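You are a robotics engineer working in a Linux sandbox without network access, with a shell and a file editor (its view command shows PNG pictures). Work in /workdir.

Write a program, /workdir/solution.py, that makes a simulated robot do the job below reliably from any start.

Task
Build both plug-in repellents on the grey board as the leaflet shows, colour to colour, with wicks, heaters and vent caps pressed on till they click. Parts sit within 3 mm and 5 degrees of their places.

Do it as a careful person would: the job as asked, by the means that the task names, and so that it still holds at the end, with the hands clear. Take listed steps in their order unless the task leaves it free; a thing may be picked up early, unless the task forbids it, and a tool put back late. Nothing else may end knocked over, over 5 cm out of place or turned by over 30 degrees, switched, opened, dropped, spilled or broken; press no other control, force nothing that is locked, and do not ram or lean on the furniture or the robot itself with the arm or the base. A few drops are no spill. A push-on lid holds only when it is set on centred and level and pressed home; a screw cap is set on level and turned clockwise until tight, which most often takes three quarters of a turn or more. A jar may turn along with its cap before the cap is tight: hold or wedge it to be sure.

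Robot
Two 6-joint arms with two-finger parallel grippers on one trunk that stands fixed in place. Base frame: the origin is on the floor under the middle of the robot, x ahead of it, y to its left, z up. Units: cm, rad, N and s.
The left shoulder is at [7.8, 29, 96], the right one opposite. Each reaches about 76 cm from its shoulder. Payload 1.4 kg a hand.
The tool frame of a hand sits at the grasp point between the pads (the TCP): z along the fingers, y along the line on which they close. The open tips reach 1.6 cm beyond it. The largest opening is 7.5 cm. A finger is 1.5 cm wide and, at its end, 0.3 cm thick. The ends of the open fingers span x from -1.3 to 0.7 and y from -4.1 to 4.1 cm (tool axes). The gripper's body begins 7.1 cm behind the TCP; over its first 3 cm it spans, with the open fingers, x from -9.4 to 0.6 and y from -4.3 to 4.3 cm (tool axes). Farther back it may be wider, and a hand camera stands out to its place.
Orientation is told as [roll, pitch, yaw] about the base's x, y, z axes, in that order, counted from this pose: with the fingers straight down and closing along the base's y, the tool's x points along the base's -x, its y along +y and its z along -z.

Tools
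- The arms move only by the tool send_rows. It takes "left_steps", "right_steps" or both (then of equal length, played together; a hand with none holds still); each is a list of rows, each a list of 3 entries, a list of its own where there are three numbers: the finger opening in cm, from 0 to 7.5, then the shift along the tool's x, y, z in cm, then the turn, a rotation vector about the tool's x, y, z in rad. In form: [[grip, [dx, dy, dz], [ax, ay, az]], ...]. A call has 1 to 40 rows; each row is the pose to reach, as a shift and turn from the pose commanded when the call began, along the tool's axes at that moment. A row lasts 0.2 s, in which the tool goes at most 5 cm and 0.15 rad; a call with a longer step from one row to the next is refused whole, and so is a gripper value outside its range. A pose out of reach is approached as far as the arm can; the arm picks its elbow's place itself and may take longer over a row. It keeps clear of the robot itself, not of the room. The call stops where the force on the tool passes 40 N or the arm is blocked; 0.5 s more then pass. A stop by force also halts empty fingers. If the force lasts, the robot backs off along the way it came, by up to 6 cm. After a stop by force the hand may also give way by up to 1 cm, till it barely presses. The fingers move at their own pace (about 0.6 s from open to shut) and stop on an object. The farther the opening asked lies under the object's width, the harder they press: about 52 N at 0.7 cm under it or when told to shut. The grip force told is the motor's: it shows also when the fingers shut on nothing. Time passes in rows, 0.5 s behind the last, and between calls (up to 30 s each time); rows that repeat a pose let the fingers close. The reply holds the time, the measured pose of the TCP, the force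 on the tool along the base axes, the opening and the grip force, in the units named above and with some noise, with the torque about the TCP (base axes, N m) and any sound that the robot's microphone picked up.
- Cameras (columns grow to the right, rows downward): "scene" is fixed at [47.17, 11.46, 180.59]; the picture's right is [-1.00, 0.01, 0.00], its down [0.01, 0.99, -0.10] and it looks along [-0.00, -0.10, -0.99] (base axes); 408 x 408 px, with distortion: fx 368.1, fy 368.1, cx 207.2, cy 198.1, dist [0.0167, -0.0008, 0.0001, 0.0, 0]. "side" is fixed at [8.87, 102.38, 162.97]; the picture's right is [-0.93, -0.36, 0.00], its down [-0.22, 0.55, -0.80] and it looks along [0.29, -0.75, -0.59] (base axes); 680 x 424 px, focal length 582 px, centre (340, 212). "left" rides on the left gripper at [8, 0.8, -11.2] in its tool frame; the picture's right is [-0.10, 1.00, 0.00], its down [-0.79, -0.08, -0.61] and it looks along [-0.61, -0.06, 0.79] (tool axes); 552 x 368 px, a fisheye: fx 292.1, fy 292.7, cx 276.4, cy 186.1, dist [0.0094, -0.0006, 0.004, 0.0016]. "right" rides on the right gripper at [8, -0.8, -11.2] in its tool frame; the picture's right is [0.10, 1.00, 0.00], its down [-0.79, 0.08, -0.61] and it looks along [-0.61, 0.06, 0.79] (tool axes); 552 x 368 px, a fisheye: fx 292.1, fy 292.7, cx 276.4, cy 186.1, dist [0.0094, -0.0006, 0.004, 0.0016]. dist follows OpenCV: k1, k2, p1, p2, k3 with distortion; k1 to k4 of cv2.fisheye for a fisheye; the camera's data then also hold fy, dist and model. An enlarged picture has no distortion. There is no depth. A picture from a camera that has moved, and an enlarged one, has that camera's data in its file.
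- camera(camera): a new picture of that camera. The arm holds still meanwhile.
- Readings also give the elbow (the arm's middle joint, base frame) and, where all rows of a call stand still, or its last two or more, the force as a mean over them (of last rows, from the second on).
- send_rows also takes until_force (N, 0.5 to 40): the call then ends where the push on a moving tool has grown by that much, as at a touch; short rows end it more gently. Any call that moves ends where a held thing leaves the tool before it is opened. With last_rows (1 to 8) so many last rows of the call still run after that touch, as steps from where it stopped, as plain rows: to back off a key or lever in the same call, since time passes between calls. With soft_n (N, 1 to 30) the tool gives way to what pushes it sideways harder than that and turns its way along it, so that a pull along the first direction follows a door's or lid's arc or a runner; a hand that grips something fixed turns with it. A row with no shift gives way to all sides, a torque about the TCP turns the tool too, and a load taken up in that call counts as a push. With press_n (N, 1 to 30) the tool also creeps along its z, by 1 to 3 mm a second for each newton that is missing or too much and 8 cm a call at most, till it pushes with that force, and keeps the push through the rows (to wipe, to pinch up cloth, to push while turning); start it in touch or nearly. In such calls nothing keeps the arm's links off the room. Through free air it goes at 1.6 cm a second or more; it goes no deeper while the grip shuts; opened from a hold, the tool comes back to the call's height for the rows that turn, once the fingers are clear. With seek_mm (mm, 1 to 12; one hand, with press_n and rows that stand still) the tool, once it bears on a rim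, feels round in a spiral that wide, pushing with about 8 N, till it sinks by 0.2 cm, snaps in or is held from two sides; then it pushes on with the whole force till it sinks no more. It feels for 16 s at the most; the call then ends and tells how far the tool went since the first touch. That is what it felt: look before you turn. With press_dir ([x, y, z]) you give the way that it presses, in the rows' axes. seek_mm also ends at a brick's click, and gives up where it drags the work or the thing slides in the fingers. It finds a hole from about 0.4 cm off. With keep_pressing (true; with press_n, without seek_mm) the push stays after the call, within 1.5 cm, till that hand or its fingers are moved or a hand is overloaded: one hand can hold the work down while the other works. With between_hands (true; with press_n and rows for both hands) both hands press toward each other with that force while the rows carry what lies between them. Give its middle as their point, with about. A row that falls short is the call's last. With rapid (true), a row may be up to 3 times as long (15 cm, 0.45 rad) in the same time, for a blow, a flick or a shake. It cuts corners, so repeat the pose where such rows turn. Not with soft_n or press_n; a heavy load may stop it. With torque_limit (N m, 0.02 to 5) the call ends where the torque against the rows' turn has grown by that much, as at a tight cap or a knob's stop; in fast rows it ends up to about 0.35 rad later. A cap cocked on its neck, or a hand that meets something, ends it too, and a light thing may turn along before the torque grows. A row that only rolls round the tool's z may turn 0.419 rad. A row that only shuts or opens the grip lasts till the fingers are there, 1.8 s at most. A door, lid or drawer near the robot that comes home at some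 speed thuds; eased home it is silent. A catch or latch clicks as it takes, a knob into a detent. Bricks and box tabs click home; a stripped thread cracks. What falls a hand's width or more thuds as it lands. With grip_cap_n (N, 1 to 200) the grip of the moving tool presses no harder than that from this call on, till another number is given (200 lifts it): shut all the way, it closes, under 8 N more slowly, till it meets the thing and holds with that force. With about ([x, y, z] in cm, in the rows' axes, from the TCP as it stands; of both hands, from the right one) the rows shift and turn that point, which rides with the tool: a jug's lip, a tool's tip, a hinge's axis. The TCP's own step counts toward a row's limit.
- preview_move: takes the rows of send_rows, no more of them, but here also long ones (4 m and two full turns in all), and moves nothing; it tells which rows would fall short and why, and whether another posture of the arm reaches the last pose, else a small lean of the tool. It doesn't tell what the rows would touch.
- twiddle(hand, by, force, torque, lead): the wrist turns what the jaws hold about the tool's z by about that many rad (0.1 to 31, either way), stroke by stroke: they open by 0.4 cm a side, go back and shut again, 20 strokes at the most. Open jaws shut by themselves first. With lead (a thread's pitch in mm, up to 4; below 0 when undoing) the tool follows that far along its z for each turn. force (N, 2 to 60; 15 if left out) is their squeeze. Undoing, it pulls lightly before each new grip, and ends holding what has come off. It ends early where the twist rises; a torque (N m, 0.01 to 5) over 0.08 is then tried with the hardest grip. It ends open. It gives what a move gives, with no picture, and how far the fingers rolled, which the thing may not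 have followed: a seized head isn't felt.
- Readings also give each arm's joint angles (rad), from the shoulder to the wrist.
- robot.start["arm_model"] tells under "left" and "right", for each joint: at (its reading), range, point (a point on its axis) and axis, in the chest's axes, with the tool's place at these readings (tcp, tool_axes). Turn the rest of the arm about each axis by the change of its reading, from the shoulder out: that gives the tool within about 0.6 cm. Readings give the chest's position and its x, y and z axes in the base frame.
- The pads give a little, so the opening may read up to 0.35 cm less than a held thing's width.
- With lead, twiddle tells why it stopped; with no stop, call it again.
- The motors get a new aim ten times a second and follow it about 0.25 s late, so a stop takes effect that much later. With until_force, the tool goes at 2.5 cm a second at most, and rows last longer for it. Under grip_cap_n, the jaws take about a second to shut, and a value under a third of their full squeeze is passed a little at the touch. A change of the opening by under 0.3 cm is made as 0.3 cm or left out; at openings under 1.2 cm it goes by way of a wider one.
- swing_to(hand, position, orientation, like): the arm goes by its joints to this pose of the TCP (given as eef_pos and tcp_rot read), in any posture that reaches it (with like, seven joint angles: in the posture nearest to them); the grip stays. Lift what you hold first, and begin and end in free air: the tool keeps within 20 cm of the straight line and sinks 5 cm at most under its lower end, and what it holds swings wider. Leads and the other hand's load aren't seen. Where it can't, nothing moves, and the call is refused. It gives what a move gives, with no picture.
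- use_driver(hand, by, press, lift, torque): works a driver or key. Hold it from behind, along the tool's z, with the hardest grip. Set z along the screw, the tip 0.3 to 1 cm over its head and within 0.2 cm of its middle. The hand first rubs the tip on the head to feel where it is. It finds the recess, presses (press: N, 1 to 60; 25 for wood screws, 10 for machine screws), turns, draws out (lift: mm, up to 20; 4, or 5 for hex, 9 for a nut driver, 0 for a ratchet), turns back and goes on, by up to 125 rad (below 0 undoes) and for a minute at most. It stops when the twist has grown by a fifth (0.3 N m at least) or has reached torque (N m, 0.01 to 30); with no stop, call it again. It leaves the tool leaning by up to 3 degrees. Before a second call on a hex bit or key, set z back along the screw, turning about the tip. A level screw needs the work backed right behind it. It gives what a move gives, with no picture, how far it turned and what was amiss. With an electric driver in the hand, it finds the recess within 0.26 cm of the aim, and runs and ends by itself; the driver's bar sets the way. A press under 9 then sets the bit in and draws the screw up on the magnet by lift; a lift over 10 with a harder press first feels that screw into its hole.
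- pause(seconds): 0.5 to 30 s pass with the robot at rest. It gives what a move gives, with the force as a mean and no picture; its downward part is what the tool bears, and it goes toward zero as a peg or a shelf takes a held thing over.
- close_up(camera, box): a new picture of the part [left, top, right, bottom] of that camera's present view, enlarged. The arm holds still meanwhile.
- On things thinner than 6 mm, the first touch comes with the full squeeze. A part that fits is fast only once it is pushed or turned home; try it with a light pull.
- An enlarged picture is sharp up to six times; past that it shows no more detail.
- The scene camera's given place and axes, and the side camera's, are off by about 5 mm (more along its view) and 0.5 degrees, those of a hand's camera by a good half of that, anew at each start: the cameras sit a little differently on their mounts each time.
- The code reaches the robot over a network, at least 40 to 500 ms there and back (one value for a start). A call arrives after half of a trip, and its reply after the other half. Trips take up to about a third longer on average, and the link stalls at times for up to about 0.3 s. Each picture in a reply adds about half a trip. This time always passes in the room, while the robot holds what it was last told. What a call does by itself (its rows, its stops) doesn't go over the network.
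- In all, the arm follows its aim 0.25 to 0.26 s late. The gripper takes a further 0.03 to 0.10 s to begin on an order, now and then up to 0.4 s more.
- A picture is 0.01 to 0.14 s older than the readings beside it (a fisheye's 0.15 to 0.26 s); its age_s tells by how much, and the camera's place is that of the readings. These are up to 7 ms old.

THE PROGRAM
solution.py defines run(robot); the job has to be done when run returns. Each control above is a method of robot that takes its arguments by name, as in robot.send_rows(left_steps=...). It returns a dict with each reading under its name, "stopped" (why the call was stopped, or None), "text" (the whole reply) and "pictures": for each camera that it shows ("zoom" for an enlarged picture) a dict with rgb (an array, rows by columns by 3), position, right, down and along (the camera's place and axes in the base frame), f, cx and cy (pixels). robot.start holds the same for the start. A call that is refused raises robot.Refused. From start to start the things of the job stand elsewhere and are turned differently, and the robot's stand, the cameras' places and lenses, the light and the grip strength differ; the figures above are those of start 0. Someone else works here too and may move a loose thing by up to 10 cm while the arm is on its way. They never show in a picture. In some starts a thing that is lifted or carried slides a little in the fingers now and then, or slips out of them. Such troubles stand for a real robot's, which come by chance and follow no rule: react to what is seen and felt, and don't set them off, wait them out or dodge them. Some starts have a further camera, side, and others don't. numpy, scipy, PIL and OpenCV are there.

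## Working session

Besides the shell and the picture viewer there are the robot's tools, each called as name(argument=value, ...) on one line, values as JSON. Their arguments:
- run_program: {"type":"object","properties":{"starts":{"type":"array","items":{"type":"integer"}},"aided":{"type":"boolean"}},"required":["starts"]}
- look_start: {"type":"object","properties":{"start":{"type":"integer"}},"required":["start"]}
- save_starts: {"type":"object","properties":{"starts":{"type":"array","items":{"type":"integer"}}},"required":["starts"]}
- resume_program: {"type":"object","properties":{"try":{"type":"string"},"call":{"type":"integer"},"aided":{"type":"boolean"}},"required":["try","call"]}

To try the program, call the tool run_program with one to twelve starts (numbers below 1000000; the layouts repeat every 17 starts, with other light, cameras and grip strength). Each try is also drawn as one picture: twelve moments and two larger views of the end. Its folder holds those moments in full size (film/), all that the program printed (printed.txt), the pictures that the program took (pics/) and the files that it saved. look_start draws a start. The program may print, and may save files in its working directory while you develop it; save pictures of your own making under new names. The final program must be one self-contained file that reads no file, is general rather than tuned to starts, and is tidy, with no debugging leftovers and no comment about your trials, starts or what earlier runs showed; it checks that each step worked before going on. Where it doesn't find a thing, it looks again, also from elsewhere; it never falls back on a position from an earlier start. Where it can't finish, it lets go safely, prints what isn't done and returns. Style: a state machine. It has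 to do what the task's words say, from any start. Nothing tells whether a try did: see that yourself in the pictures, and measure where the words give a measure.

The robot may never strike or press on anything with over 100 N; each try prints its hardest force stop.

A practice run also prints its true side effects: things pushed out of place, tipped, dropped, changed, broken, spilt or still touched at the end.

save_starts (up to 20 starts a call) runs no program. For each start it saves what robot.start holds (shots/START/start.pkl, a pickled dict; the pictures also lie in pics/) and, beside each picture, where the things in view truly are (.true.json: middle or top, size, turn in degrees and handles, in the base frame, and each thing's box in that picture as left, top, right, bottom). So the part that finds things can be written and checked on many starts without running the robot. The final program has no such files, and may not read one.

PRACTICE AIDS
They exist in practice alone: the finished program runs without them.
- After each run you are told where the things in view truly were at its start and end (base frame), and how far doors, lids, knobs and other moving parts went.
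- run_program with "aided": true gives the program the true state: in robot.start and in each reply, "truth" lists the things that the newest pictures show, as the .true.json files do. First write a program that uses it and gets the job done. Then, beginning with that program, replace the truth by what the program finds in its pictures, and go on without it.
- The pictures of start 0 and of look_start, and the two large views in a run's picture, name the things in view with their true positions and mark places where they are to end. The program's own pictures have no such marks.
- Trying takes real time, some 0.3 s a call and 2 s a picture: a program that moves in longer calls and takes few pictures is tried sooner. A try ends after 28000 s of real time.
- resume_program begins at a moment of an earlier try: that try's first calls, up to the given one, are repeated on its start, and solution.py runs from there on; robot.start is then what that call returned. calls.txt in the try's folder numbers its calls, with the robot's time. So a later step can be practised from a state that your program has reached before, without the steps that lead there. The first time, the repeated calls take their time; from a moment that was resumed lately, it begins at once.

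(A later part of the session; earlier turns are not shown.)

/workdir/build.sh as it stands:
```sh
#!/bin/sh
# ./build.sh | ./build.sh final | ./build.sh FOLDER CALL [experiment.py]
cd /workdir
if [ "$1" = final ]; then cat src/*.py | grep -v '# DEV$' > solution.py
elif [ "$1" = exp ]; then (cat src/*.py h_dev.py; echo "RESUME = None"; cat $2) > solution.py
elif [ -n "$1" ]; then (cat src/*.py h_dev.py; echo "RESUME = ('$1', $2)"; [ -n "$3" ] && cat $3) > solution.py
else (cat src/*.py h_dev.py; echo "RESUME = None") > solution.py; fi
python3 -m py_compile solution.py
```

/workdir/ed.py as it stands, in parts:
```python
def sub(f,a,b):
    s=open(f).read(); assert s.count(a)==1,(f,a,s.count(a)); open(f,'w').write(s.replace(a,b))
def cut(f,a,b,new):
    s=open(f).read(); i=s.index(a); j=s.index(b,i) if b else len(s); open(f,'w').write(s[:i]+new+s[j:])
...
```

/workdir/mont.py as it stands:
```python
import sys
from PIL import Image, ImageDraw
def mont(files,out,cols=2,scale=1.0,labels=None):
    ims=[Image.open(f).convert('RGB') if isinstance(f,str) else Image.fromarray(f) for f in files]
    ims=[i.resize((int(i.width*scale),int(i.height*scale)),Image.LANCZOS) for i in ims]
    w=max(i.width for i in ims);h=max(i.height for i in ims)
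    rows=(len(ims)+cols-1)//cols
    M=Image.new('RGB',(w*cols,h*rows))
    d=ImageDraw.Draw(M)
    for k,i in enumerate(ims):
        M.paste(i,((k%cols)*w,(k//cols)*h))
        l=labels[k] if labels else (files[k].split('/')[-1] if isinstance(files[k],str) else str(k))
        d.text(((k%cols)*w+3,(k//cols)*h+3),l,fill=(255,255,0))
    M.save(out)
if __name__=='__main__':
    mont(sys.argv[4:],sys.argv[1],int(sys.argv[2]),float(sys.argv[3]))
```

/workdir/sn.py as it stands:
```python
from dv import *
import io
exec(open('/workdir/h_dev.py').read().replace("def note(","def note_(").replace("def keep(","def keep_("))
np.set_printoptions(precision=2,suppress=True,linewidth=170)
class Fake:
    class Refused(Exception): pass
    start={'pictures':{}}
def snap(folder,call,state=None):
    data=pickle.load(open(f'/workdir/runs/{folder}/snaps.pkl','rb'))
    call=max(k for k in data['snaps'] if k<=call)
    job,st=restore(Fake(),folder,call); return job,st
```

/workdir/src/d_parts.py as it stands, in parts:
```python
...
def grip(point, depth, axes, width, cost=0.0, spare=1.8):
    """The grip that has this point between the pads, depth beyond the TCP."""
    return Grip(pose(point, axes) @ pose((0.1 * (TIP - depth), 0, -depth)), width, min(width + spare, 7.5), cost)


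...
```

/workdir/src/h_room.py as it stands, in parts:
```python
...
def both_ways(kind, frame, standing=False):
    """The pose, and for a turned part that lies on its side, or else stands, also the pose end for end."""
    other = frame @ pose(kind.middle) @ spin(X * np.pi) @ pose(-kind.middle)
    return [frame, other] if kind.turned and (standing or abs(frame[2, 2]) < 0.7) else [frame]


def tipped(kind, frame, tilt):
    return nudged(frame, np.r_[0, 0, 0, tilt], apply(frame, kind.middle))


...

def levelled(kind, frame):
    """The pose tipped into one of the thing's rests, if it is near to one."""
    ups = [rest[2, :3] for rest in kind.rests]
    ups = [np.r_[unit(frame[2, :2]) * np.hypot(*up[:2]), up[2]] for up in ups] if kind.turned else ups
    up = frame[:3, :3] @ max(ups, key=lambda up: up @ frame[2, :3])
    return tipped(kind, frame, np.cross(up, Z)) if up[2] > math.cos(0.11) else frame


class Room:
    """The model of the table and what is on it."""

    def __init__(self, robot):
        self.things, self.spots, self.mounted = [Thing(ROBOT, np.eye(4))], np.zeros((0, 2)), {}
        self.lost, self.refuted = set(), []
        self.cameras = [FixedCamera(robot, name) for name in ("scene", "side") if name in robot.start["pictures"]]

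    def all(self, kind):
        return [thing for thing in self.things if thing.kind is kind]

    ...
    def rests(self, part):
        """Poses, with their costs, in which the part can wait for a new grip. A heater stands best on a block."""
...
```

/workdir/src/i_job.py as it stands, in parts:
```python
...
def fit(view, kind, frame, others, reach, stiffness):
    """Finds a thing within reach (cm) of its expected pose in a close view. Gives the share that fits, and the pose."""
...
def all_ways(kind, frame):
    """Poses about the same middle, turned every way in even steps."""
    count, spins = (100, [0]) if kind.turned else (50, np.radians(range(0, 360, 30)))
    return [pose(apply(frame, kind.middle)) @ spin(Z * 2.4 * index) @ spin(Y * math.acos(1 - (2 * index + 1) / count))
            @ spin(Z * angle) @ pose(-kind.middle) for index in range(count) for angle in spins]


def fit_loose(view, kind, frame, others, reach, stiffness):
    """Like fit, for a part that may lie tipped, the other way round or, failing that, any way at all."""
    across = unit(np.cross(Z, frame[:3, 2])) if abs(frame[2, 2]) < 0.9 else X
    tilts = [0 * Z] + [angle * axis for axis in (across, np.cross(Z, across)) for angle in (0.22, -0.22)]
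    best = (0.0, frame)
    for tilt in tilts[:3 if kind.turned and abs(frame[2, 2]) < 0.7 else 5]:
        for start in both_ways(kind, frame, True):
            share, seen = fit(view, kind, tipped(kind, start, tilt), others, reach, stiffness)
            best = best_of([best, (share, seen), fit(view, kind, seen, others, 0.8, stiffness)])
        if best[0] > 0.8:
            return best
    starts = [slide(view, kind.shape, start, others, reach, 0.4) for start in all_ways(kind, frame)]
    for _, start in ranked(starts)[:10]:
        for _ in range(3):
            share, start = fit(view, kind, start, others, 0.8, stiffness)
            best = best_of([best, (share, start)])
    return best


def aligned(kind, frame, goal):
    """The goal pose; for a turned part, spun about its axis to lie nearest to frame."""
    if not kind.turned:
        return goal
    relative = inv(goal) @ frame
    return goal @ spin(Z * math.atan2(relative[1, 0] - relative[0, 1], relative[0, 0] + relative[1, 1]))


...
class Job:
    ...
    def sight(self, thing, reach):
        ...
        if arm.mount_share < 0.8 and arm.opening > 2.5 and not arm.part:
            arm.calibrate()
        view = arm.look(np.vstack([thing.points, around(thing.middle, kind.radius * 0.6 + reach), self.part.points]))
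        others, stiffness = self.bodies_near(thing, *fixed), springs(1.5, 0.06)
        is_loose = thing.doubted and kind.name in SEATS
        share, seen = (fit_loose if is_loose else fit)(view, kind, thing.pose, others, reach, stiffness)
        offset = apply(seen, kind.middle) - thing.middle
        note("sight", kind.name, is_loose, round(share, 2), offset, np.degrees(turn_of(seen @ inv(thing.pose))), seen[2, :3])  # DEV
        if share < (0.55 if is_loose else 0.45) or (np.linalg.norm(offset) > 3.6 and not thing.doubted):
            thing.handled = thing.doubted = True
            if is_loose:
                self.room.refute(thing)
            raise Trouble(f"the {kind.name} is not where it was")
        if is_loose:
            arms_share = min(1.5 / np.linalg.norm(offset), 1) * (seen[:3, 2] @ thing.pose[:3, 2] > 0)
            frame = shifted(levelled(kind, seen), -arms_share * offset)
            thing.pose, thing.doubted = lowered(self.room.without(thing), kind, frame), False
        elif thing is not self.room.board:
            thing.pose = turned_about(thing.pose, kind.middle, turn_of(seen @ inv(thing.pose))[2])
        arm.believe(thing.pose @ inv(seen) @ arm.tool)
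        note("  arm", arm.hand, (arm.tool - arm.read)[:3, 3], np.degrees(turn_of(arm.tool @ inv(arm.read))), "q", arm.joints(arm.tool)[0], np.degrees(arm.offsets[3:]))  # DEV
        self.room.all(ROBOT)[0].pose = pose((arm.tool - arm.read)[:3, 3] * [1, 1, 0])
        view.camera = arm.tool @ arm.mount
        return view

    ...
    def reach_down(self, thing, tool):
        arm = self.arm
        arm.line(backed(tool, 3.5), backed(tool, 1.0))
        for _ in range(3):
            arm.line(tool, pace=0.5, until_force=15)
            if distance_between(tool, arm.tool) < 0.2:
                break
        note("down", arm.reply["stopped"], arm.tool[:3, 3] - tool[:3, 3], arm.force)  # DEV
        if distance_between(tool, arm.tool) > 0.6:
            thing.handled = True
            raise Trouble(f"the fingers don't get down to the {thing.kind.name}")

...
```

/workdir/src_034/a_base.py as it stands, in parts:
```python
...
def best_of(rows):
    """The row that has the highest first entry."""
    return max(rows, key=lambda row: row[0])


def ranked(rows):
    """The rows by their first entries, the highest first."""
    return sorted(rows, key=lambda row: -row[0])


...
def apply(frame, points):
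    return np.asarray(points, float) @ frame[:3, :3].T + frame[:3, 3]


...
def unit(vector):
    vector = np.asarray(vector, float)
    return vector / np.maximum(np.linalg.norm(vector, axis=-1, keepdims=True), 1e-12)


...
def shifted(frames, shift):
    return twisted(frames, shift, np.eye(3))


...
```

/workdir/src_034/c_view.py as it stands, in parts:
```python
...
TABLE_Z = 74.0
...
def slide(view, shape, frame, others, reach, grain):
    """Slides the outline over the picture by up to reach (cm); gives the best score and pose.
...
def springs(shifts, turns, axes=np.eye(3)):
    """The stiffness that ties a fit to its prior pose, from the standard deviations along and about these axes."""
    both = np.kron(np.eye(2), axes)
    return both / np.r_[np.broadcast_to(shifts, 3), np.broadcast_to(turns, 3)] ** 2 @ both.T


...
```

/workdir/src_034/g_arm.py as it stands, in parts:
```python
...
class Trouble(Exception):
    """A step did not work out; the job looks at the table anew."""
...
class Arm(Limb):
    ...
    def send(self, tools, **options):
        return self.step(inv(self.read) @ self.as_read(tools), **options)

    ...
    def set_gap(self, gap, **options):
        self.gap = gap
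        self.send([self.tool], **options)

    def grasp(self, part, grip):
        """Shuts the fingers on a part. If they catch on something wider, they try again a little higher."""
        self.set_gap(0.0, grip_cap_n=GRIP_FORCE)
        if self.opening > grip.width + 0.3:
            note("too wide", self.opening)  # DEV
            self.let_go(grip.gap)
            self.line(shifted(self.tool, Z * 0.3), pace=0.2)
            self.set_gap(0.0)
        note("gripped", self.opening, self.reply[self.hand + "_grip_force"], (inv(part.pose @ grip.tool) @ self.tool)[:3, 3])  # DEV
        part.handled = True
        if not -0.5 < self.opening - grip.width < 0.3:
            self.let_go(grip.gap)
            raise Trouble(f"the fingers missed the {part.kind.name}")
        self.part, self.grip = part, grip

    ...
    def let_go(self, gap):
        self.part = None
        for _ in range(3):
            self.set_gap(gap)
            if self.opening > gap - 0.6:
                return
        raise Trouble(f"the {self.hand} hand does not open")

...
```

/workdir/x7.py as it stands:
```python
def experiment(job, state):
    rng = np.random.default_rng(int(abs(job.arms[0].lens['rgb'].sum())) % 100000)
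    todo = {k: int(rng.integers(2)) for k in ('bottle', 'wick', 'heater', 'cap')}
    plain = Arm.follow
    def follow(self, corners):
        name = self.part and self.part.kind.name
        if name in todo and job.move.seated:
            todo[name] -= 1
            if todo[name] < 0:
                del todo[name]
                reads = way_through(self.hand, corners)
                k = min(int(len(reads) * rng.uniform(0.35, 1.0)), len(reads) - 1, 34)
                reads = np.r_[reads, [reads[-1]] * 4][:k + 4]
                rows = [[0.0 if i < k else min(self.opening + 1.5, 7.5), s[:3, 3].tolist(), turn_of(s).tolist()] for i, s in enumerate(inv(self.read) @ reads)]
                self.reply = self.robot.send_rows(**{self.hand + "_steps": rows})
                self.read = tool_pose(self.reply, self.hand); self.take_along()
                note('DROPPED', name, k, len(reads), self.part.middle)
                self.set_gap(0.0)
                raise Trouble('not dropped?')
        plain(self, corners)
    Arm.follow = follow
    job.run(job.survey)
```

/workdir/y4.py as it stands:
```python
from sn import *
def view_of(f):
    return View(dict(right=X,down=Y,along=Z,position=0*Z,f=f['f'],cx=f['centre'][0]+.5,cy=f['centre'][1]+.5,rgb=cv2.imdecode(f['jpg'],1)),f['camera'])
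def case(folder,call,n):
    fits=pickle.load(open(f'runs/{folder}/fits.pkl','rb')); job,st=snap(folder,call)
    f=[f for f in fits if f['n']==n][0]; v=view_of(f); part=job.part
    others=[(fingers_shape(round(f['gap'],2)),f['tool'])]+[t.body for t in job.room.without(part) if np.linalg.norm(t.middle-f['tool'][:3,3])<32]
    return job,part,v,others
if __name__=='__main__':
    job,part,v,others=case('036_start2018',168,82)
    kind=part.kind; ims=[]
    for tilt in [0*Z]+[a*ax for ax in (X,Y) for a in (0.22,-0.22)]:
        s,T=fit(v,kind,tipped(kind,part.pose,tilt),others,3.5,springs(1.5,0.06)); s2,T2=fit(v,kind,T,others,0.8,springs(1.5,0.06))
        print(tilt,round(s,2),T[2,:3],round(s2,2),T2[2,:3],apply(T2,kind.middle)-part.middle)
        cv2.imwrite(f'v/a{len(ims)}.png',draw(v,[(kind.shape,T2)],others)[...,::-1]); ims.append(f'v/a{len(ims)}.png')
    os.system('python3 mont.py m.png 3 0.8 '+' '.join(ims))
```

View /workdir/m.png

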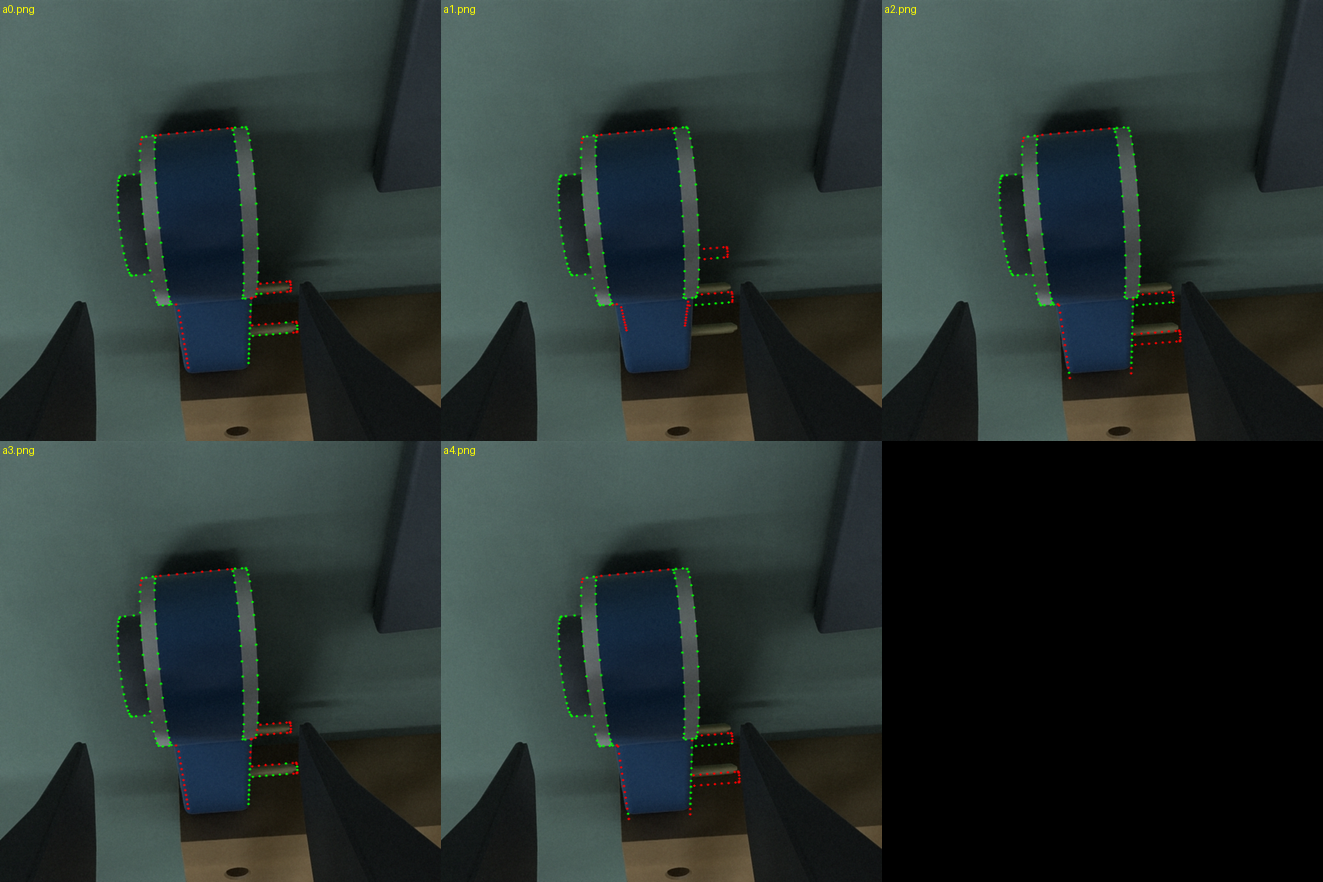

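```bash
cd /workdir && cat > e49.py <<'E'
from ed import *
H=R
sub(R,'''def levelled(kind, frame):
    """The pose tipped into one of the thing's rests, if it is near to one."""
    ups = [rest[2, :3] for rest in kind.rests]
    ups = [np.r_[unit(frame[2, :2]) * np.hypot(*up[:2]), up[2]] for up in ups] if kind.turned else ups
    up = frame[:3, :3] @ max(ups, key=lambda up: up @ frame[2, :3])
    return tipped(kind, frame, np.cross(up, Z)) if up[2] > math.cos(0.11) else frame
''','''def levelled(kind, frame):
    """The pose tipped into one of the thing's rests, or None if it is not near to one."""
    ups = [rest[2, :3] for rest in kind.rests]
    ups = [np.r_[unit(frame[2, :2]) * np.hypot(*up[:2]), up[2]] for up in ups] if kind.turned else ups
    up = frame[:3, :3] @ max(ups, key=lambda up: up @ frame[2, :3])
    return tipped(kind, frame, np.cross(up, Z)) if up[2] > math.cos(0.11) else None
''')
cut(J,'def fit_loose(','def aligned(','''def fit_loose(view, kind, frame, others, reach, stiffness):
    """Like fit, for a part that may lie tipped, the other way round or, failing that, any way at all.

    A pose counts for less if it is none of the part's rests, or reaches into the table."""

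    def followed(start, reaches):
        for span in reaches:
            share, start = fit(view, kind, start, others, span, stiffness)
            rest, sunk = levelled(kind, start), TABLE_Z - apply(start, kind.cloud)[:, 2].min()
            yield (share - 0.06, start) if rest is None else (share, rest), max(sunk - 1, 0)

    across = unit(np.cross(Z, frame[:3, 2])) if abs(frame[2, 2]) < 0.9 else X
    tilts = [0 * Z] + [angle * axis for axis in (across, np.cross(Z, across)) for angle in (0.22, -0.22)]
    best = (0.0, frame)
    for tilt in tilts[:3 if kind.turned and abs(frame[2, 2]) < 0.7 else 5]:
        for start in both_ways(kind, frame, True):
            best = best_of([best, *followed(tipped(kind, start, tilt), (reach, 0.8))])
        if best[0] > 0.78:
            return best
    starts = ranked(slide(view, kind.shape, start, others, reach, 0.4) for start in all_ways(kind, frame))
    return best_of([best, *[found for _, start in starts[:10] for found in followed(start, (0.8, 0.8, 0.8))]])


''')
sub(J,'''            rest, sunk = levelled(kind, start), TABLE_Z - apply(start, kind.cloud)[:, 2].min()
            yield (share - 0.06, start) if rest is None else (share, rest), max(sunk - 1, 0)
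''','''            sunk = TABLE_Z - apply(start, kind.cloud)[:, 2].min()
            yield share - 0.06 * (levelled(kind, start) is start) - 0.1 * max(sunk - 1.2, 0), start
''')
sub(R,'''    """The pose tipped into one of the thing's rests, or None if it is not near to one."""''','''    """The pose tipped into one of the thing's rests, if it is near to one."""''')
sub(R,'''if up[2] > math.cos(0.11) else None''','''if up[2] > math.cos(0.11) else frame''')
sub(J,'''        if share < (0.55 if is_loose else 0.45) or''','''        if share < (0.5 if is_loose else 0.45) or''')
sub(J,'''            thing.handled = True
            raise Trouble(f"the fingers don't''','''            thing.handled = thing.doubted = True
            raise Trouble(f"the fingers don't''')
sub(A,'''            self.let_go(grip.gap)
            raise Trouble(f"the fingers missed''','''            self.let_go(grip.gap)
            part.doubted = True
            raise Trouble(f"the fingers missed''')
sub(A,'''        self.set_gap(0.0)
        self.part = part if''','''        self.send([self.tool] * 6)
        self.part = part if''')
E
python3 e49.py; cat ed.py; grep -n "def ranked" -A8 src/a_base.py; grep -n "def best_of" -A4 src/a_base.py; grep -n "doubted" src/*.py | cut -c1-150
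```

```text
def sub(f,a,b):
    s=open(f).read(); assert s.count(a)==1,(f,a,s.count(a)); open(f,'w').write(s.replace(a,b))
def cut(f,a,b,new):
    s=open(f).read(); i=s.index(a); j=s.index(b,i) if b else len(s); open(f,'w').write(s[:i]+new+s[j:])
J='src/i_job.py'; A='src/g_arm.py'; P='src/f_plan.py'; R='src/h_room.py'; D='src/d_parts.py'; E='src/e_find.py'; C='src/c_view.py'; B='src/a_base.py'
29:def ranked(rows):
30-    """The rows by their first entries, the highest first."""
31-    return sorted(rows, key=lambda row: -row[0])
32-
33-
34-# ---------------------------------------------------------------- rigid poses
35-
36-def turn(vector):
37-    return cv2.Rodrigues(np.asarray(vector, float))[0]
24:def best_of(rows):
25-    """The row that has the highest first entry."""
26-    return max(rows, key=lambda row: row[0])
27-
28-
src/d_parts.py:218:    """A handled thing has to be looked at anew; of a doubted one it is not known for sure how it lies."""
src/d_parts.py:220:    def __init__(self, kind, frame, doubted=False):
src/d_parts.py:221:        self.kind, self.pose, self.handled, self.doubted = kind, frame, False, doubted
src/g_arm.py:188:            part.doubted = True
src/i_job.py:129:        is_loose = thing.doubted and kind.name in SEATS
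src/i_job.py:133:        if share < (0.5 if is_loose else 0.45) or (np.linalg.norm(offset) > 3.6 and not thing.doubted):
src/i_job.py:134:            thing.handled = thing.doubted = True
src/i_job.py:141:            thing.pose, thing.doubted = lowered(self.room.without(thing), kind, frame), False
src/i_job.py:255:        return self.inspect if self.part.doubted else self.make_room
src/i_job.py:305:            thing.handled = thing.doubted = True
src/i_job.py:314:            if self.part.doubted:
src/i_job.py:349:        self.part.doubted = True
src/i_job.py:405:        part.doubted = self.is_upset or part.kind is WICK
```

```bash
cd /workdir && cat > e50.py <<'E'
from ed import *
cut(R,'def levelled(','class Room','''def lean_of(kind, frame):
    """The tilt that takes a thing into the nearest of its rests."""
    ups = [rest[2, :3] for rest in kind.rests]
    ups = [np.r_[unit(frame[2, :2]) * np.hypot(*up[:2]), up[2]] for up in ups] if kind.turned else ups
    return np.cross(frame[:3, :3] @ max(ups, key=lambda up: up @ frame[2, :3]), Z)


def is_at_rest(kind, frame):
    return np.linalg.norm(lean_of(kind, frame)) < 0.11


''')
sub(J,"0.06 * (levelled(kind, start) is start)","0.06 * (not is_at_rest(kind, start))")
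sub(J,'''            frame = shifted(levelled(kind, seen), -arms_share * offset)
''','''            frame = shifted(tipped(kind, seen, lean_of(kind, seen) * is_at_rest(kind, seen)), -arms_share * offset)
''')
E
python3 e50.py; ./build.sh; python3 mont.py m.png 3 0.8 runs/036_start2017/fit054_*wick.jpg runs/036_start2017/fit062_*wick.jpg $(ls runs/036_start2017/fit060_*wick.jpg | head -1)
cat > y5.py <<'E'
from y4 import *
for a in (('036_start2018',168,82),('035_start2018',115,63)):
    job,part,v,others=case(*a); t0=time.time()
    s,T=fit_loose(v,part.kind,part.pose,others,3.5,springs(1.5,0.06)); print(round(s,2),T[2,:3],apply(T,part.kind.middle)-part.middle,is_at_rest(part.kind,T),round(time.time()-t0))
E
python3 y5.py
```

```text
0.74 [-1.  -0.1  0. ] [ 0.02 -0.65  0.02] True 39
0.85 [-1.   -0.03  0.03] [-0.5   0.26  1.09] True 19
```

View /workdir/m.png

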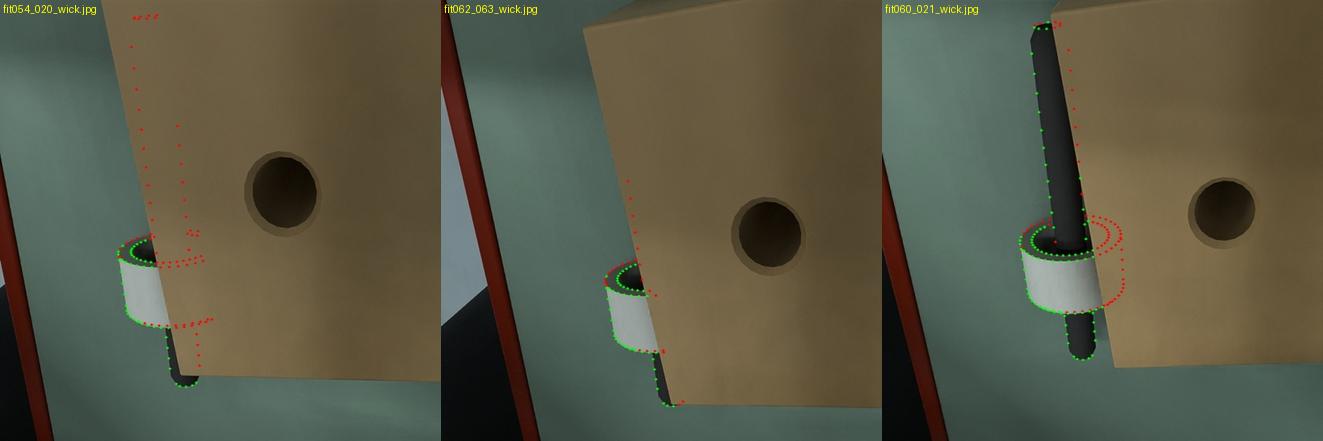

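```bash
cd /workdir && ./build.sh exp x7.py
```

```text
(no output)
```

run_program(starts=[3000,3001,3002,3003,3004,3005,3006,3007])

```text
start 3000: the program ran to its end; ended at 1989 s after 1166 calls; force stops 0; side effects: rb refill0 on the floor; picture: runs/037_start3000/film.png
truly, at the start (base frame, cm): repellent board middle [47.7, 7.8, 77.2], turned 132.0 degrees; refill bottle middle [61.7, 20.9, 76.7], turned 22.0 degrees; refill bottle middle [46.9, -27.1, 76.7], turned 153.0 degrees; wick plug middle [58.6, 31.3, 75.1], turned 7.0 degrees; orange heater middle [74.5, 22.7, 79.7], turned -137.0 degrees; orange vent cap middle [75.6, 43.5, 74.8], turned 86.0 degrees; wick plug middle [64.6, 12.6, 75.1], turned -161.0 degrees; blue heater middle [43.6, -7.9, 79.7], turned -133.0 degrees; blue vent cap middle [29.4, 5.0, 74.8], turned 145.0 degrees; parts block middle [41.3, -5.7, 76.3], turned -133.0 degrees; pink gift box lid flap middle [10.0, -31.5, 74.1], turned to 0.0 degrees (shut 90.0, open 0.0); leaflet middle [70.1, -6.9, 87.3], turned -136.0 degrees
truly, at the end (base frame, cm): repellent board middle [47.7, 7.8, 77.2], turned 132.0 degrees; refill bottle middle [69.6, 54.4, 2.7], turned -167.0 degrees; refill bottle middle [52.9, 5.0, 77.9], turned -145.0 degrees; wick plug middle [58.6, 31.3, 75.1], turned 7.0 degrees; orange heater middle [74.5, 22.7, 79.7], turned -137.0 degrees; orange vent cap middle [75.6, 43.5, 74.8], turned 86.0 degrees; wick plug middle [64.6, 12.6, 75.1], turned -161.0 degrees; blue heater middle [43.6, -7.9, 79.7], turned -133.0 degrees; blue vent cap middle [29.4, 5.0, 74.8], turned 145.0 degrees; leaflet middle [11.4, -65.1, 87.3], turned -135.0 degrees; pink gift box right back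 ear middle [5.1, -52.3, 74.1], turned to 0.0 degrees (shut 90.0, open 0.0); pink gift box right lid wing middle [11.2, -44.8, 74.1], turned to 0.0 degrees (shut 90.0, open 0.0); pink gift box right side middle [-1.8, -59.2, 74.1], turned to 0.0 degrees (shut 90.0, open 0.0); pink gift box back wall middle [-2.9, -44.3, 74.1], turned to -0.0 degrees (shut 90.0, open 0.0); pink gift box lid middle [3.7, -37.7, 74.1], turned to 0.0 degrees (shut 90.0, open 0.0); pink gift box middle [-9.8, -51.2, 74.1], turned -45.0 degrees
truly, parts that move: pink gift box lid flap turns from 90 (shut) to 0 (open) degrees: 0 at the start, 0 to 0 on the way, 0 at the end; pink gift box right lid wing turns from 90 (shut) to 0 (open) degrees: 0 at the start, 0 to 0 on the way, 0 at the end; pink gift box front wall turns from 90 (shut) to 0 (open) degrees: -0 at the start, -0 to -0 on the way, -0 at the end; pink gift box left side turns from 90 (shut) to 0 (open) degrees: 0 at the start, 0 to 0 on the way, 0 at the end; pink gift box wall top turns from 90 (shut) to 0 (open) degrees: -0 at the start, -0 to -0 on the way, -0 at the end; pink gift box right back ear turns from 90 (shut) to 0 (open) degrees: 0 at the start, 0 to 0 on the way, 0 at the end; pink gift box right side turns from 90 (shut) to 0 (open) degrees: 0 at the start, 0 to 0 on the way, 0 at the end; pink gift box back wall turns from 90 (shut) to 0 (open) degrees: -0 at the start, -0 to -0 on the way, -0 at the end
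Trouble: the bottle slipped in the fingers
Trouble: the bottle does not sit on its place
Trouble: the fingers missed the bottle
Trouble: the bottle is not where it was
Trouble: the bottle is not where it was
Trouble: the bottle is not where it was
Trouble: no bottle is in sight
Trouble: the bottle is not where it was
Trouble: no bottle is in sight
Trouble: no bottle is in sight
Not done: blue bottle, orange wick, blue wick, orange heater, blue heater, orange cap, blue cap

start 3001: the program ran to its end; ended at 754 s after 357 calls; force stops 0; side effects: none; picture: runs/037_start3001/film.png
truly, at the start (base frame, cm): repellent board middle [47.6, 0.5, 77.2], turned -79.0 degrees; refill bottle middle [32.4, 30.7, 76.7], turned 143.0 degrees; refill bottle middle [71.8, -27.9, 76.7], turned -148.0 degrees; wick plug middle [60.3, 30.2, 75.1], turned -111.0 degrees; orange heater middle [49.5, 24.1, 79.7], turned -75.0 degrees; orange vent cap middle [51.8, 38.8, 74.8], turned -121.0 degrees; wick plug middle [46.1, -37.7, 75.1], turned 163.0 degrees; blue heater middle [46.1, -20.8, 79.7], turned -114.0 degrees; blue vent cap middle [34.4, -7.5, 74.8], turned 54.0 degrees; parts block middle [43.2, -19.5, 76.3], turned -114.0 degrees; parts block middle [46.4, 23.2, 76.3], turned -75.0 degrees; leaflet middle [69.0, -2.1, 87.3], turned -92.0 degrees
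truly, at the end (base frame, cm): repellent board middle [47.6, 0.5, 77.2], turned -79.0 degrees; refill bottle middle [44.7, 5.6, 77.9], turned -157.0 degrees; refill bottle middle [46.6, -5.3, 77.9], turned -179.0 degrees; wick plug middle [46.6, -5.3, 79.4], turned 138.0 degrees; orange heater middle [46.8, 6.0, 81.4], turned -80.0 degrees; orange vent cap middle [44.6, 5.6, 84.3], turned -162.0 degrees; wick plug middle [44.7, 5.6, 79.4], turned -62.0 degrees; blue heater middle [48.9, -4.9, 81.4], turned -78.0 degrees; blue vent cap middle [46.7, -5.4, 84.3], turned 53.0 degrees
truly, parts that move: pink gift box lid flap turns from 90 (shut) to 0 (open) degrees: 0 at the start, 0 to 0 on the way, 0 at the end; pink gift box right lid wing turns from 90 (shut) to 0 (open) degrees: 0 at the start, 0 to 0 on the way, 0 at the end; pink gift box lid turns from 90 (shut) to 0 (open) degrees: 0 at the start, 0 to 0 on the way, 0 at the end; pink gift box left lid wing turns from 90 (shut) to 0 (open) degrees: 0 at the start, 0 to 0 on the way, 0 at the end; pink gift box left back ear turns from 90 (shut) to 0 (open) degrees: 0 at the start, 0 to 0 on the way, 0 at the end; pink gift box right back ear turns from 90 (shut) to 0 (open) degrees: 0 at the start, 0 to 0 on the way, 0 at the end; pink gift box back wall turns from 90 (shut) to 0 (open) degrees: -0 at the start, -0 to -0 on the way, -0 at the end
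Trouble: not dropped?
Trouble: the fingers missed the bottle
Trouble: the wick slipped in the fingers
Trouble: the heater slipped in the fingers
Trouble: the cap slipped in the fingers
Trouble: the cap does not sit on its place
Both repellents are built.

start 3002: the program ran to its end; ended at 116 s after 59 calls; force stops 0; side effects: none; picture: runs/037_start3002/film.png
truly, at the start (base frame, cm): repellent board middle [51.3, 12.4, 77.2], turned -16.0 degrees; refill bottle middle [56.5, 28.1, 76.7], turned 113.0 degrees; refill bottle middle [42.9, -30.4, 76.7], turned -34.0 degrees; wick plug middle [63.2, 34.5, 75.1], turned -173.0 degrees; orange heater middle [71.2, 19.5, 79.7], turned -142.0 degrees; orange vent cap middle [76.3, 30.8, 74.8], turned 162.0 degrees; wick plug middle [33.8, -19.4, 75.1], turned 98.0 degrees; blue heater middle [39.6, -6.1, 79.7], turned -119.0 degrees; blue vent cap middle [22.1, -10.8, 74.8], turned 58.0 degrees; parts block middle [36.8, -4.5, 76.3], turned -119.0 degrees; pink gift box lid flap middle [10.0, -31.5, 74.1], turned to 0.0 degrees (shut 90.0, open 0.0); leaflet middle [68.2, -8.7, 87.3], turned -136.0 degrees
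truly, at the end (base frame, cm): repellent board middle [51.3, 12.4, 77.2], turned -16.0 degrees; refill bottle middle [70.4, 9.3, 75.8], turned 178.0 degrees; refill bottle middle [45.6, 12.1, 77.9], turned 51.0 degrees; wick plug middle [63.2, 34.5, 75.1], turned -173.0 degrees; orange heater middle [71.2, 19.5, 79.7], turned -142.0 degrees; orange vent cap middle [76.3, 30.8, 74.8], turned 162.0 degrees; wick plug middle [33.8, -19.4, 75.1], turned 98.0 degrees; blue heater middle [39.6, -6.1, 79.7], turned -119.0 degrees; blue vent cap middle [22.1, -10.8, 74.8], turned 58.0 degrees; leaflet middle [11.4, -65.1, 87.3], turned -135.0 degrees; pink gift box right back ear middle [5.1, -52.3, 74.1], turned to 0.0 degrees (shut 90.0, open 0.0); pink gift box right lid wing middle [11.2, -44.8, 74.1], turned to 0.0 degrees (shut 90.0, open 0.0); pink gift box back wall middle [-2.8, -44.3, 74.1], turned to -0.0 degrees (shut 90.0, open 0.0); pink gift box right side middle [-1.8, -59.2, 74.1], turned to 0.0 degrees (shut 90.0, open 0.0); pink gift box lid middle [3.7, -37.7, 74.1], turned to 0.0 degrees (shut 90.0, open 0.0); pink gift box middle [-9.8, -51.2, 74.1], turned -45.0 degrees
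truly, parts that move: pink gift box lid flap turns from 90 (shut) to 0 (open) degrees: 0 at the start, 0 to 0 on the way, 0 at the end; pink gift box right lid wing turns from 90 (shut) to 0 (open) degrees: 0 at the start, 0 to 0 on the way, 0 at the end; pink gift box right side turns from 90 (shut) to 0 (open) degrees: 0 at the start, 0 to 0 on the way, 0 at the end; pink gift box front wall turns from 90 (shut) to 0 (open) degrees: -0 at the start, -0 to -0 on the way, -0 at the end; pink gift box left side turns from 90 (shut) to 0 (open) degrees: 0 at the start, 0 to 0 on the way, 0 at the end; pink gift box right back ear turns from 90 (shut) to 0 (open) degrees: 0 at the start, 0 to 0 on the way, 0 at the end; pink gift box back wall turns from 90 (shut) to 0 (open) degrees: -0 at the start, -0 to -0 on the way, -0 at the end; pink gift box lid turns from 90 (shut) to 0 (open) degrees: 0 at the start, 0 to 0 on the way, 0 at the end
Trouble: the bottle slipped in the fingers
Trouble: the bottle is out of reach
Trouble: the bottle is out of reach
Trouble: the bottle is out of reach
Trouble: the bottle is out of reach
Trouble: the bottle is out of reach
Trouble: the bottle is out of reach
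Not done: blue bottle, orange wick, blue wick, orange heater, blue heater, orange cap, blue cap

start 3003: the program ran to its end; ended at 497 s after 271 calls; force stops 0; side effects: rb wick1 on the floor; picture: runs/037_start3003/film.png
truly, at the start (base frame, cm): repellent board middle [49.8, 13.5, 77.2], turned 117.0 degrees; refill bottle middle [71.1, 29.4, 76.7], turned -127.0 degrees; refill bottle middle [47.0, -23.2, 76.7], turned -6.0 degrees; wick plug middle [77.5, 21.2, 75.1], turned 134.0 degrees; orange heater middle [69.7, 17.4, 79.7], turned -140.0 degrees; orange vent cap middle [72.3, 39.2, 74.8], turned -130.0 degrees; wick plug middle [26.9, 3.3, 75.1], turned 131.0 degrees; blue heater middle [38.5, -3.1, 79.7], turned -126.0 degrees; blue vent cap middle [30.2, -11.2, 74.8], turned 94.0 degrees; parts block middle [35.9, -1.3, 76.3], turned -126.0 degrees; pink gift box lid flap middle [10.0, -31.5, 74.1], turned to 0.0 degrees (shut 90.0, open 0.0); leaflet middle [69.9, -6.2, 87.3], turned -135.0 degrees; pink gift box right lid wing middle [11.2, -44.8, 74.1], turned to 0.0 degrees (shut 90.0, open 0.0)
truly, at the end (base frame, cm): repellent board middle [49.8, 13.5, 77.2], turned 117.0 degrees; refill bottle middle [54.0, 9.5, 77.9], turned 109.0 degrees; refill bottle middle [49.1, 19.4, 77.9], turned 133.0 degrees; wick plug middle [77.5, 21.2, 75.1], turned 134.0 degrees; orange heater middle [69.7, 17.4, 79.7], turned -140.0 degrees; orange vent cap middle [72.3, 39.2, 74.8], turned -130.0 degrees; wick plug middle [64.5, 43.9, 1.2], turned 3.0 degrees; blue heater middle [38.5, -3.1, 79.7], turned -126.0 degrees; blue vent cap middle [30.2, -11.2, 74.8], turned 94.0 degrees; leaflet middle [11.4, -65.1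, 87.3], turned -135.0 degrees; pink gift box right back ear middle [5.1, -52.3, 74.1], turned to 0.0 degrees (shut 90.0, open 0.0); pink gift box right lid wing middle [11.2, -44.8, 74.1], turned to 0.0 degrees (shut 90.0, open 0.0); pink gift box back wall middle [-2.8, -44.3, 74.1], turned to -0.0 degrees (shut 90.0, open 0.0); pink gift box right side middle [-1.8, -59.2, 74.1], turned to 0.0 degrees (shut 90.0, open 0.0); pink gift box lid middle [3.7, -37.7, 74.1], turned to 0.0 degrees (shut 90.0, open 0.0); pink gift box middle [-9.8, -51.2, 74.1], turned -45.0 degrees
truly, parts that move: pink gift box lid flap turns from 90 (shut) to 0 (open) degrees: 0 at the start, 0 to 0 on the way, 0 at the end; pink gift box right lid wing turns from 90 (shut) to 0 (open) degrees: 0 at the start, 0 to 0 on the way, 0 at the end; pink gift box left side turns from 90 (shut) to 0 (open) degrees: 0 at the start, 0 to 0 on the way, 0 at the end; pink gift box right back ear turns from 90 (shut) to 0 (open) degrees: 0 at the start, 0 to 0 on the way, 0 at the end; pink gift box back wall turns from 90 (shut) to 0 (open) degrees: -0 at the start, -0 to -0 on the way, -0 at the end; pink gift box lid turns from 90 (shut) to 0 (open) degrees: 0 at the start, 0 to 0 on the way, 0 at the end; pink gift box right side turns from 90 (shut) to 0 (open) degrees: 0 at the start, 0 to 0 on the way, 0 at the end
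Trouble: the fingers missed the bottle
Trouble: the bottle slipped in the fingers
Trouble: the bottle does not sit on its place
Trouble: the wick slipped in the fingers
Trouble: the wick does not sit on its place
Trouble: the wick is out of reach
Trouble: the wick is out of reach
Trouble: the wick is out of reach
Trouble: the wick is out of reach
Trouble: the wick is out of reach
Trouble: the wick is out of reach
Not done: orange wick, blue wick, orange heater, blue heater, orange cap, blue cap

start 3004: the program ran to its end; ended at 2761 s after 692 calls; force stops 0; side effects: none; picture: runs/037_start3004/film.png
truly, at the start (base frame, cm): repellent board middle [55.4, 6.8, 77.2], turned -85.0 degrees; refill bottle middle [57.9, 33.6, 76.7], turned 113.0 degrees; refill bottle middle [36.6, -13.5, 76.7], turned -46.0 degrees; wick plug middle [38.0, 4.9, 75.1], turned -155.0 degrees; orange heater middle [56.4, 24.2, 79.7], turned -95.0 degrees; orange vent cap middle [36.6, 34.2, 74.8], turned -58.0 degrees; wick plug middle [41.6, -5.0, 75.1], turned -20.0 degrees; blue heater middle [55.2, -14.0, 79.7], turned -88.0 degrees; blue vent cap middle [39.7, -31.0, 74.8], turned 148.0 degrees; parts block middle [52.0, -14.1, 76.3], turned -88.0 degrees; parts block middle [53.2, 24.5, 76.3], turned -95.0 degrees
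truly, at the end (base frame, cm): repellent board middle [55.4, 6.8, 77.2], turned -85.0 degrees; refill bottle middle [57.9, 33.6, 76.7], turned 113.0 degrees; refill bottle middle [39.3, -21.5, 76.7], turned -73.0 degrees; wick plug middle [38.0, 4.9, 75.1], turned -155.0 degrees; orange heater middle [56.4, 24.2, 79.7], turned -95.0 degrees; orange vent cap middle [36.6, 34.2, 74.8], turned -58.0 degrees; wick plug middle [41.6, -5.0, 75.1], turned -20.0 degrees; blue heater middle [55.2, -14.0, 79.7], turned -88.0 degrees; blue vent cap middle [39.7, -31.0, 74.8], turned 148.0 degrees
truly, parts that move: pink gift box lid flap turns from 90 (shut) to 0 (open) degrees: 0 at the start, 0 to 0 on the way, 0 at the end; pink gift box left lid wing turns from 90 (shut) to 0 (open) degrees: 0 at the start, 0 to 0 on the way, 0 at the end; pink gift box lid turns from 90 (shut) to 0 (open) degrees: 0 at the start, 0 to 0 on the way, 0 at the end; pink gift box right lid wing turns from 90 (shut) to 0 (open) degrees: 0 at the start, 0 to 0 on the way, 0 at the end
Not done: orange bottle, blue bottle, orange wick, blue wick, orange heater, blue heater, orange cap, blue cap

start 3005: the program ran to its end; ended at 747 s after 345 calls; force stops 0; side effects: none; picture: runs/037_start3005/film.png
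truly, at the start (base frame, cm): repellent board middle [53.9, 5.1, 77.2], turned -137.0 degrees; refill bottle middle [47.0, 20.3, 76.7], turned -162.0 degrees; refill bottle middle [44.4, -26.5, 76.7], turned -156.0 degrees; wick plug middle [42.3, 8.4, 75.1], turned 21.0 degrees; orange heater middle [69.8, 20.2, 79.7], turned -144.0 degrees; orange vent cap middle [80.5, 33.4, 74.8], turned 148.0 degrees; wick plug middle [32.5, -14.0, 75.1], turned 19.0 degrees; blue heater middle [44.0, -7.2, 79.7], turned -135.0 degrees; blue vent cap middle [29.8, -3.7, 74.8], turned 153.0 degrees; parts block middle [41.7, -4.9, 76.3], turned -135.0 degrees; pink gift box lid flap middle [10.0, -31.5, 74.1], turned to 0.0 degrees (shut 90.0, open 0.0); leaflet middle [69.8, -6.2, 87.3], turned -133.0 degrees; pink gift box right lid wing middle [11.2, -44.8, 74.1], turned to 0.0 degrees (shut 90.0, open 0.0)
truly, at the end (base frame, cm): repellent board middle [53.9, 5.1, 77.2], turned -137.0 degrees; refill bottle middle [56.6, 10.2, 77.9], turned -69.0 degrees; refill bottle middle [48.6, 2.6, 77.9], turned 178.0 degrees; wick plug middle [56.6, 10.2, 79.4], turned 95.0 degrees; orange heater middle [58.0, 8.7, 81.4], turned -137.0 degrees; orange vent cap middle [56.5, 10.3, 84.3], turned -119.0 degrees; wick plug middle [48.6, 2.6, 79.4], turned -72.0 degrees; blue heater middle [50.0, 1.1, 81.4], turned -136.0 degrees; blue vent cap middle [48.5, 2.7, 84.3], turned -130.0 degrees; leaflet middle [11.4, -65.1, 87.3], turned -135.0 degrees; pink gift box right back ear middle [5.1, -52.3, 74.1], turned to 0.0 degrees (shut 90.0, open 0.0); pink gift box right side middle [-1.8, -59.2, 74.1], turned to 0.0 degrees (shut 90.0, open 0.0); pink gift box right lid wing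 middle [11.2, -44.8, 74.1], turned to 0.0 degrees (shut 90.0, open 0.0); pink gift box back wall middle [-2.9, -44.3, 74.1], turned to -0.0 degrees (shut 90.0, open 0.0); pink gift box lid middle [3.7, -37.7, 74.1], turned to 0.0 degrees (shut 90.0, open 0.0); pink gift box middle [-9.8, -51.2, 74.1], turned -45.0 degrees
truly, parts that move: pink gift box lid flap turns from 90 (shut) to 0 (open) degrees: 0 at the start, 0 to 0 on the way, 0 at the end; pink gift box right lid wing turns from 90 (shut) to 0 (open) degrees: 0 at the start, 0 to 0 on the way, 0 at the end; pink gift box right back ear turns from 90 (shut) to 0 (open) degrees: 0 at the start, 0 to 0 on the way, 0 at the end; pink gift box right side turns from 90 (shut) to 0 (open) degrees: 0 at the start, 0 to 0 on the way, 0 at the end; pink gift box front wall turns from 90 (shut) to 0 (open) degrees: -0 at the start, -0 to -0 on the way, -0 at the end; pink gift box back wall turns from 90 (shut) to 0 (open) degrees: -0 at the start, -0 to -0 on the way, -0 at the end; pink gift box lid turns from 90 (shut) to 0 (open) degrees: 0 at the start, 0 to 0 on the way, 0 at the end
Trouble: the bottle is not where it was
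Trouble: the bottle slipped in the fingers
Trouble: the bottle does not sit on its place
Trouble: the bottle is not where it was
Trouble: the wick slipped in the fingers
Trouble: the heater slipped in the fingers
Trouble: the heater does not sit on its place
Trouble: the cap slipped in the fingers
Trouble: the cap does not sit on its place
Both repellents are built.

start 3006: the program ran to its end; ended at 2064 s after 626 calls; force stops 0; side effects: none; picture: runs/037_start3006/film.png
truly, at the start (base frame, cm): repellent board middle [54.6, 7.8, 77.2], turned -90.0 degrees; refill bottle middle [51.6, 33.6, 76.7], turned -178.0 degrees; refill bottle middle [52.3, -28.1, 76.7], turned -141.0 degrees; wick plug middle [61.9, 31.8, 75.1], turned 152.0 degrees; orange heater middle [50.7, 24.0, 79.7], turned -94.0 degrees; orange vent cap middle [65.5, 40.4, 74.8], turned -58.0 degrees; wick plug middle [41.0, 3.6, 75.1], turned 73.0 degrees; blue heater middle [56.2, -14.3, 79.7], turned -87.0 degrees; blue vent cap middle [39.4, -9.6, 74.8], turned -30.0 degrees; parts block middle [53.0, -14.4, 76.3], turned -87.0 degrees; parts block middle [47.5, 24.2, 76.3], turned -94.0 degrees
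truly, at the end (base frame, cm): repellent board middle [54.6, 7.8, 77.2], turned -90.0 degrees; refill bottle middle [52.6, 13.2, 77.9], turned -167.0 degrees; refill bottle middle [52.6, 2.3, 77.9], turned -156.0 degrees; wick plug middle [52.6, 13.2, 79.4], turned 25.0 degrees; orange heater middle [51.6, 17.3, 79.2], turned 179.0 degrees; orange vent cap middle [65.5, 40.4, 74.8], turned -58.0 degrees; wick plug middle [52.6, 2.3, 79.4], turned 151.0 degrees; blue heater middle [54.9, 2.3, 81.4], turned -90.0 degrees; blue vent cap middle [39.4, -9.6, 74.8], turned -30.0 degrees
truly, parts that move: pink gift box lid flap turns from 90 (shut) to 0 (open) degrees: 0 at the start, 0 to 0 on the way, 0 at the end; pink gift box lid turns from 90 (shut) to 0 (open) degrees: 0 at the start, 0 to 0 on the way, 0 at the end; pink gift box right lid wing turns from 90 (shut) to 0 (open) degrees: 0 at the start, 0 to 0 on the way, 0 at the end; pink gift box left lid wing turns from 90 (shut) to 0 (open) degrees: 0 at the start, 0 to 0 on the way, 0 at the end
Trouble: the bottle slipped in the fingers
Trouble: the wick slipped in the fingers
Trouble: the heater slipped in the fingers
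Trouble: the heater does not sit on its place
Trouble: the heater is out of reach
Trouble: the heater is not where it was
Trouble: the fingers don't get down to the heater
Trouble: the heater is not where it was
Trouble: the heater is not where it was
Trouble: the heater is not where it was
Trouble: no heater is in sight
Not done: orange heater, orange cap, blue cap

start 3007: the program ran to its end; ended at 767 s after 310 calls; force stops 0; side effects: none; picture: runs/037_start3007/film.png
truly, at the start (base frame, cm): repellent board middle [45.2, 4.1, 77.2], turned -95.0 degrees; refill bottle middle [32.3, 37.0, 76.7], turned -166.0 degrees; refill bottle middle [41.4, -22.1, 76.7], turned 104.0 degrees; wick plug middle [48.0, 33.8, 75.1], turned 147.0 degrees; orange heater middle [45.9, 24.8, 79.7], turned -97.0 degrees; orange vent cap middle [29.2, 28.9, 74.8], turned -109.0 degrees; wick plug middle [47.3, -29.5, 75.1], turned 90.0 degrees; blue heater middle [47.3, -14.5, 79.7], turned -89.0 degrees; blue vent cap middle [31.8, -4.7, 74.8], turned 24.0 degrees; parts block middle [44.1, -14.6, 76.3], turned -89.0 degrees; parts block middle [42.7, 25.2, 76.3], turned -97.0 degrees; leaflet middle [63.9, 5.0, 87.3], turned -90.0 degrees
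truly, at the end (base frame, cm): repellent board middle [45.2, 4.1, 77.2], turned -95.0 degrees; refill bottle middle [43.7, 9.8, 77.9], turned 138.0 degrees; refill bottle middle [42.8, -1.2, 77.9], turned 10.0 degrees; wick plug middle [43.7, 9.8, 79.4], turned -151.0 degrees; orange heater middle [45.9, 9.6, 81.4], turned -95.0 degrees; orange vent cap middle [43.7, 9.8, 84.3], turned 116.0 degrees; wick plug middle [42.8, -1.2, 79.4], turned -149.0 degrees; blue heater middle [44.9, -1.4, 81.4], turned -95.0 degrees; blue vent cap middle [42.7, -1.2, 84.3], turned -39.0 degrees; pink gift box left lid wing middle [29.0, -63.8, 74.1], turned to 0.0 degrees (shut 90.0, open 0.0)
truly, parts that move: pink gift box left lid wing turns from 90 (shut) to 0 (open) degrees: 0 at the start, 0 to 0 on the way, 0 at the end; pink gift box lid flap turns from 90 (shut) to 0 (open) degrees: 0 at the start, 0 to 0 on the way, 0 at the end; pink gift box lid turns from 90 (shut) to 0 (open) degrees: 0 at the start, 0 to 0 on the way, 0 at the end; pink gift box right lid wing turns from 90 (shut) to 0 (open) degrees: 0 at the start, 0 to 0 on the way, 0 at the end; pink gift box back wall turns from 90 (shut) to 0 (open) degrees: -0 at the start, -0 to -0 on the way, -0 at the end; pink gift box right back ear turns from 90 (shut) to 0 (open) degrees: 0 at the start, 0 to 0 on the way, 0 at the end; pink gift box left back ear turns from 90 (shut) to 0 (open) degrees: 0 at the start, 0 to 0 on the way, 0 at the end
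Trouble: the bottle slipped in the fingers
Trouble: the bottle does not sit on its place
Trouble: the wick slipped in the fingers
Trouble: the heater slipped in the fingers
Trouble: the heater does not sit on its place
Trouble: the cap slipped in the fingers
Trouble: the cap does not sit on its place
Both repellents are built.
```

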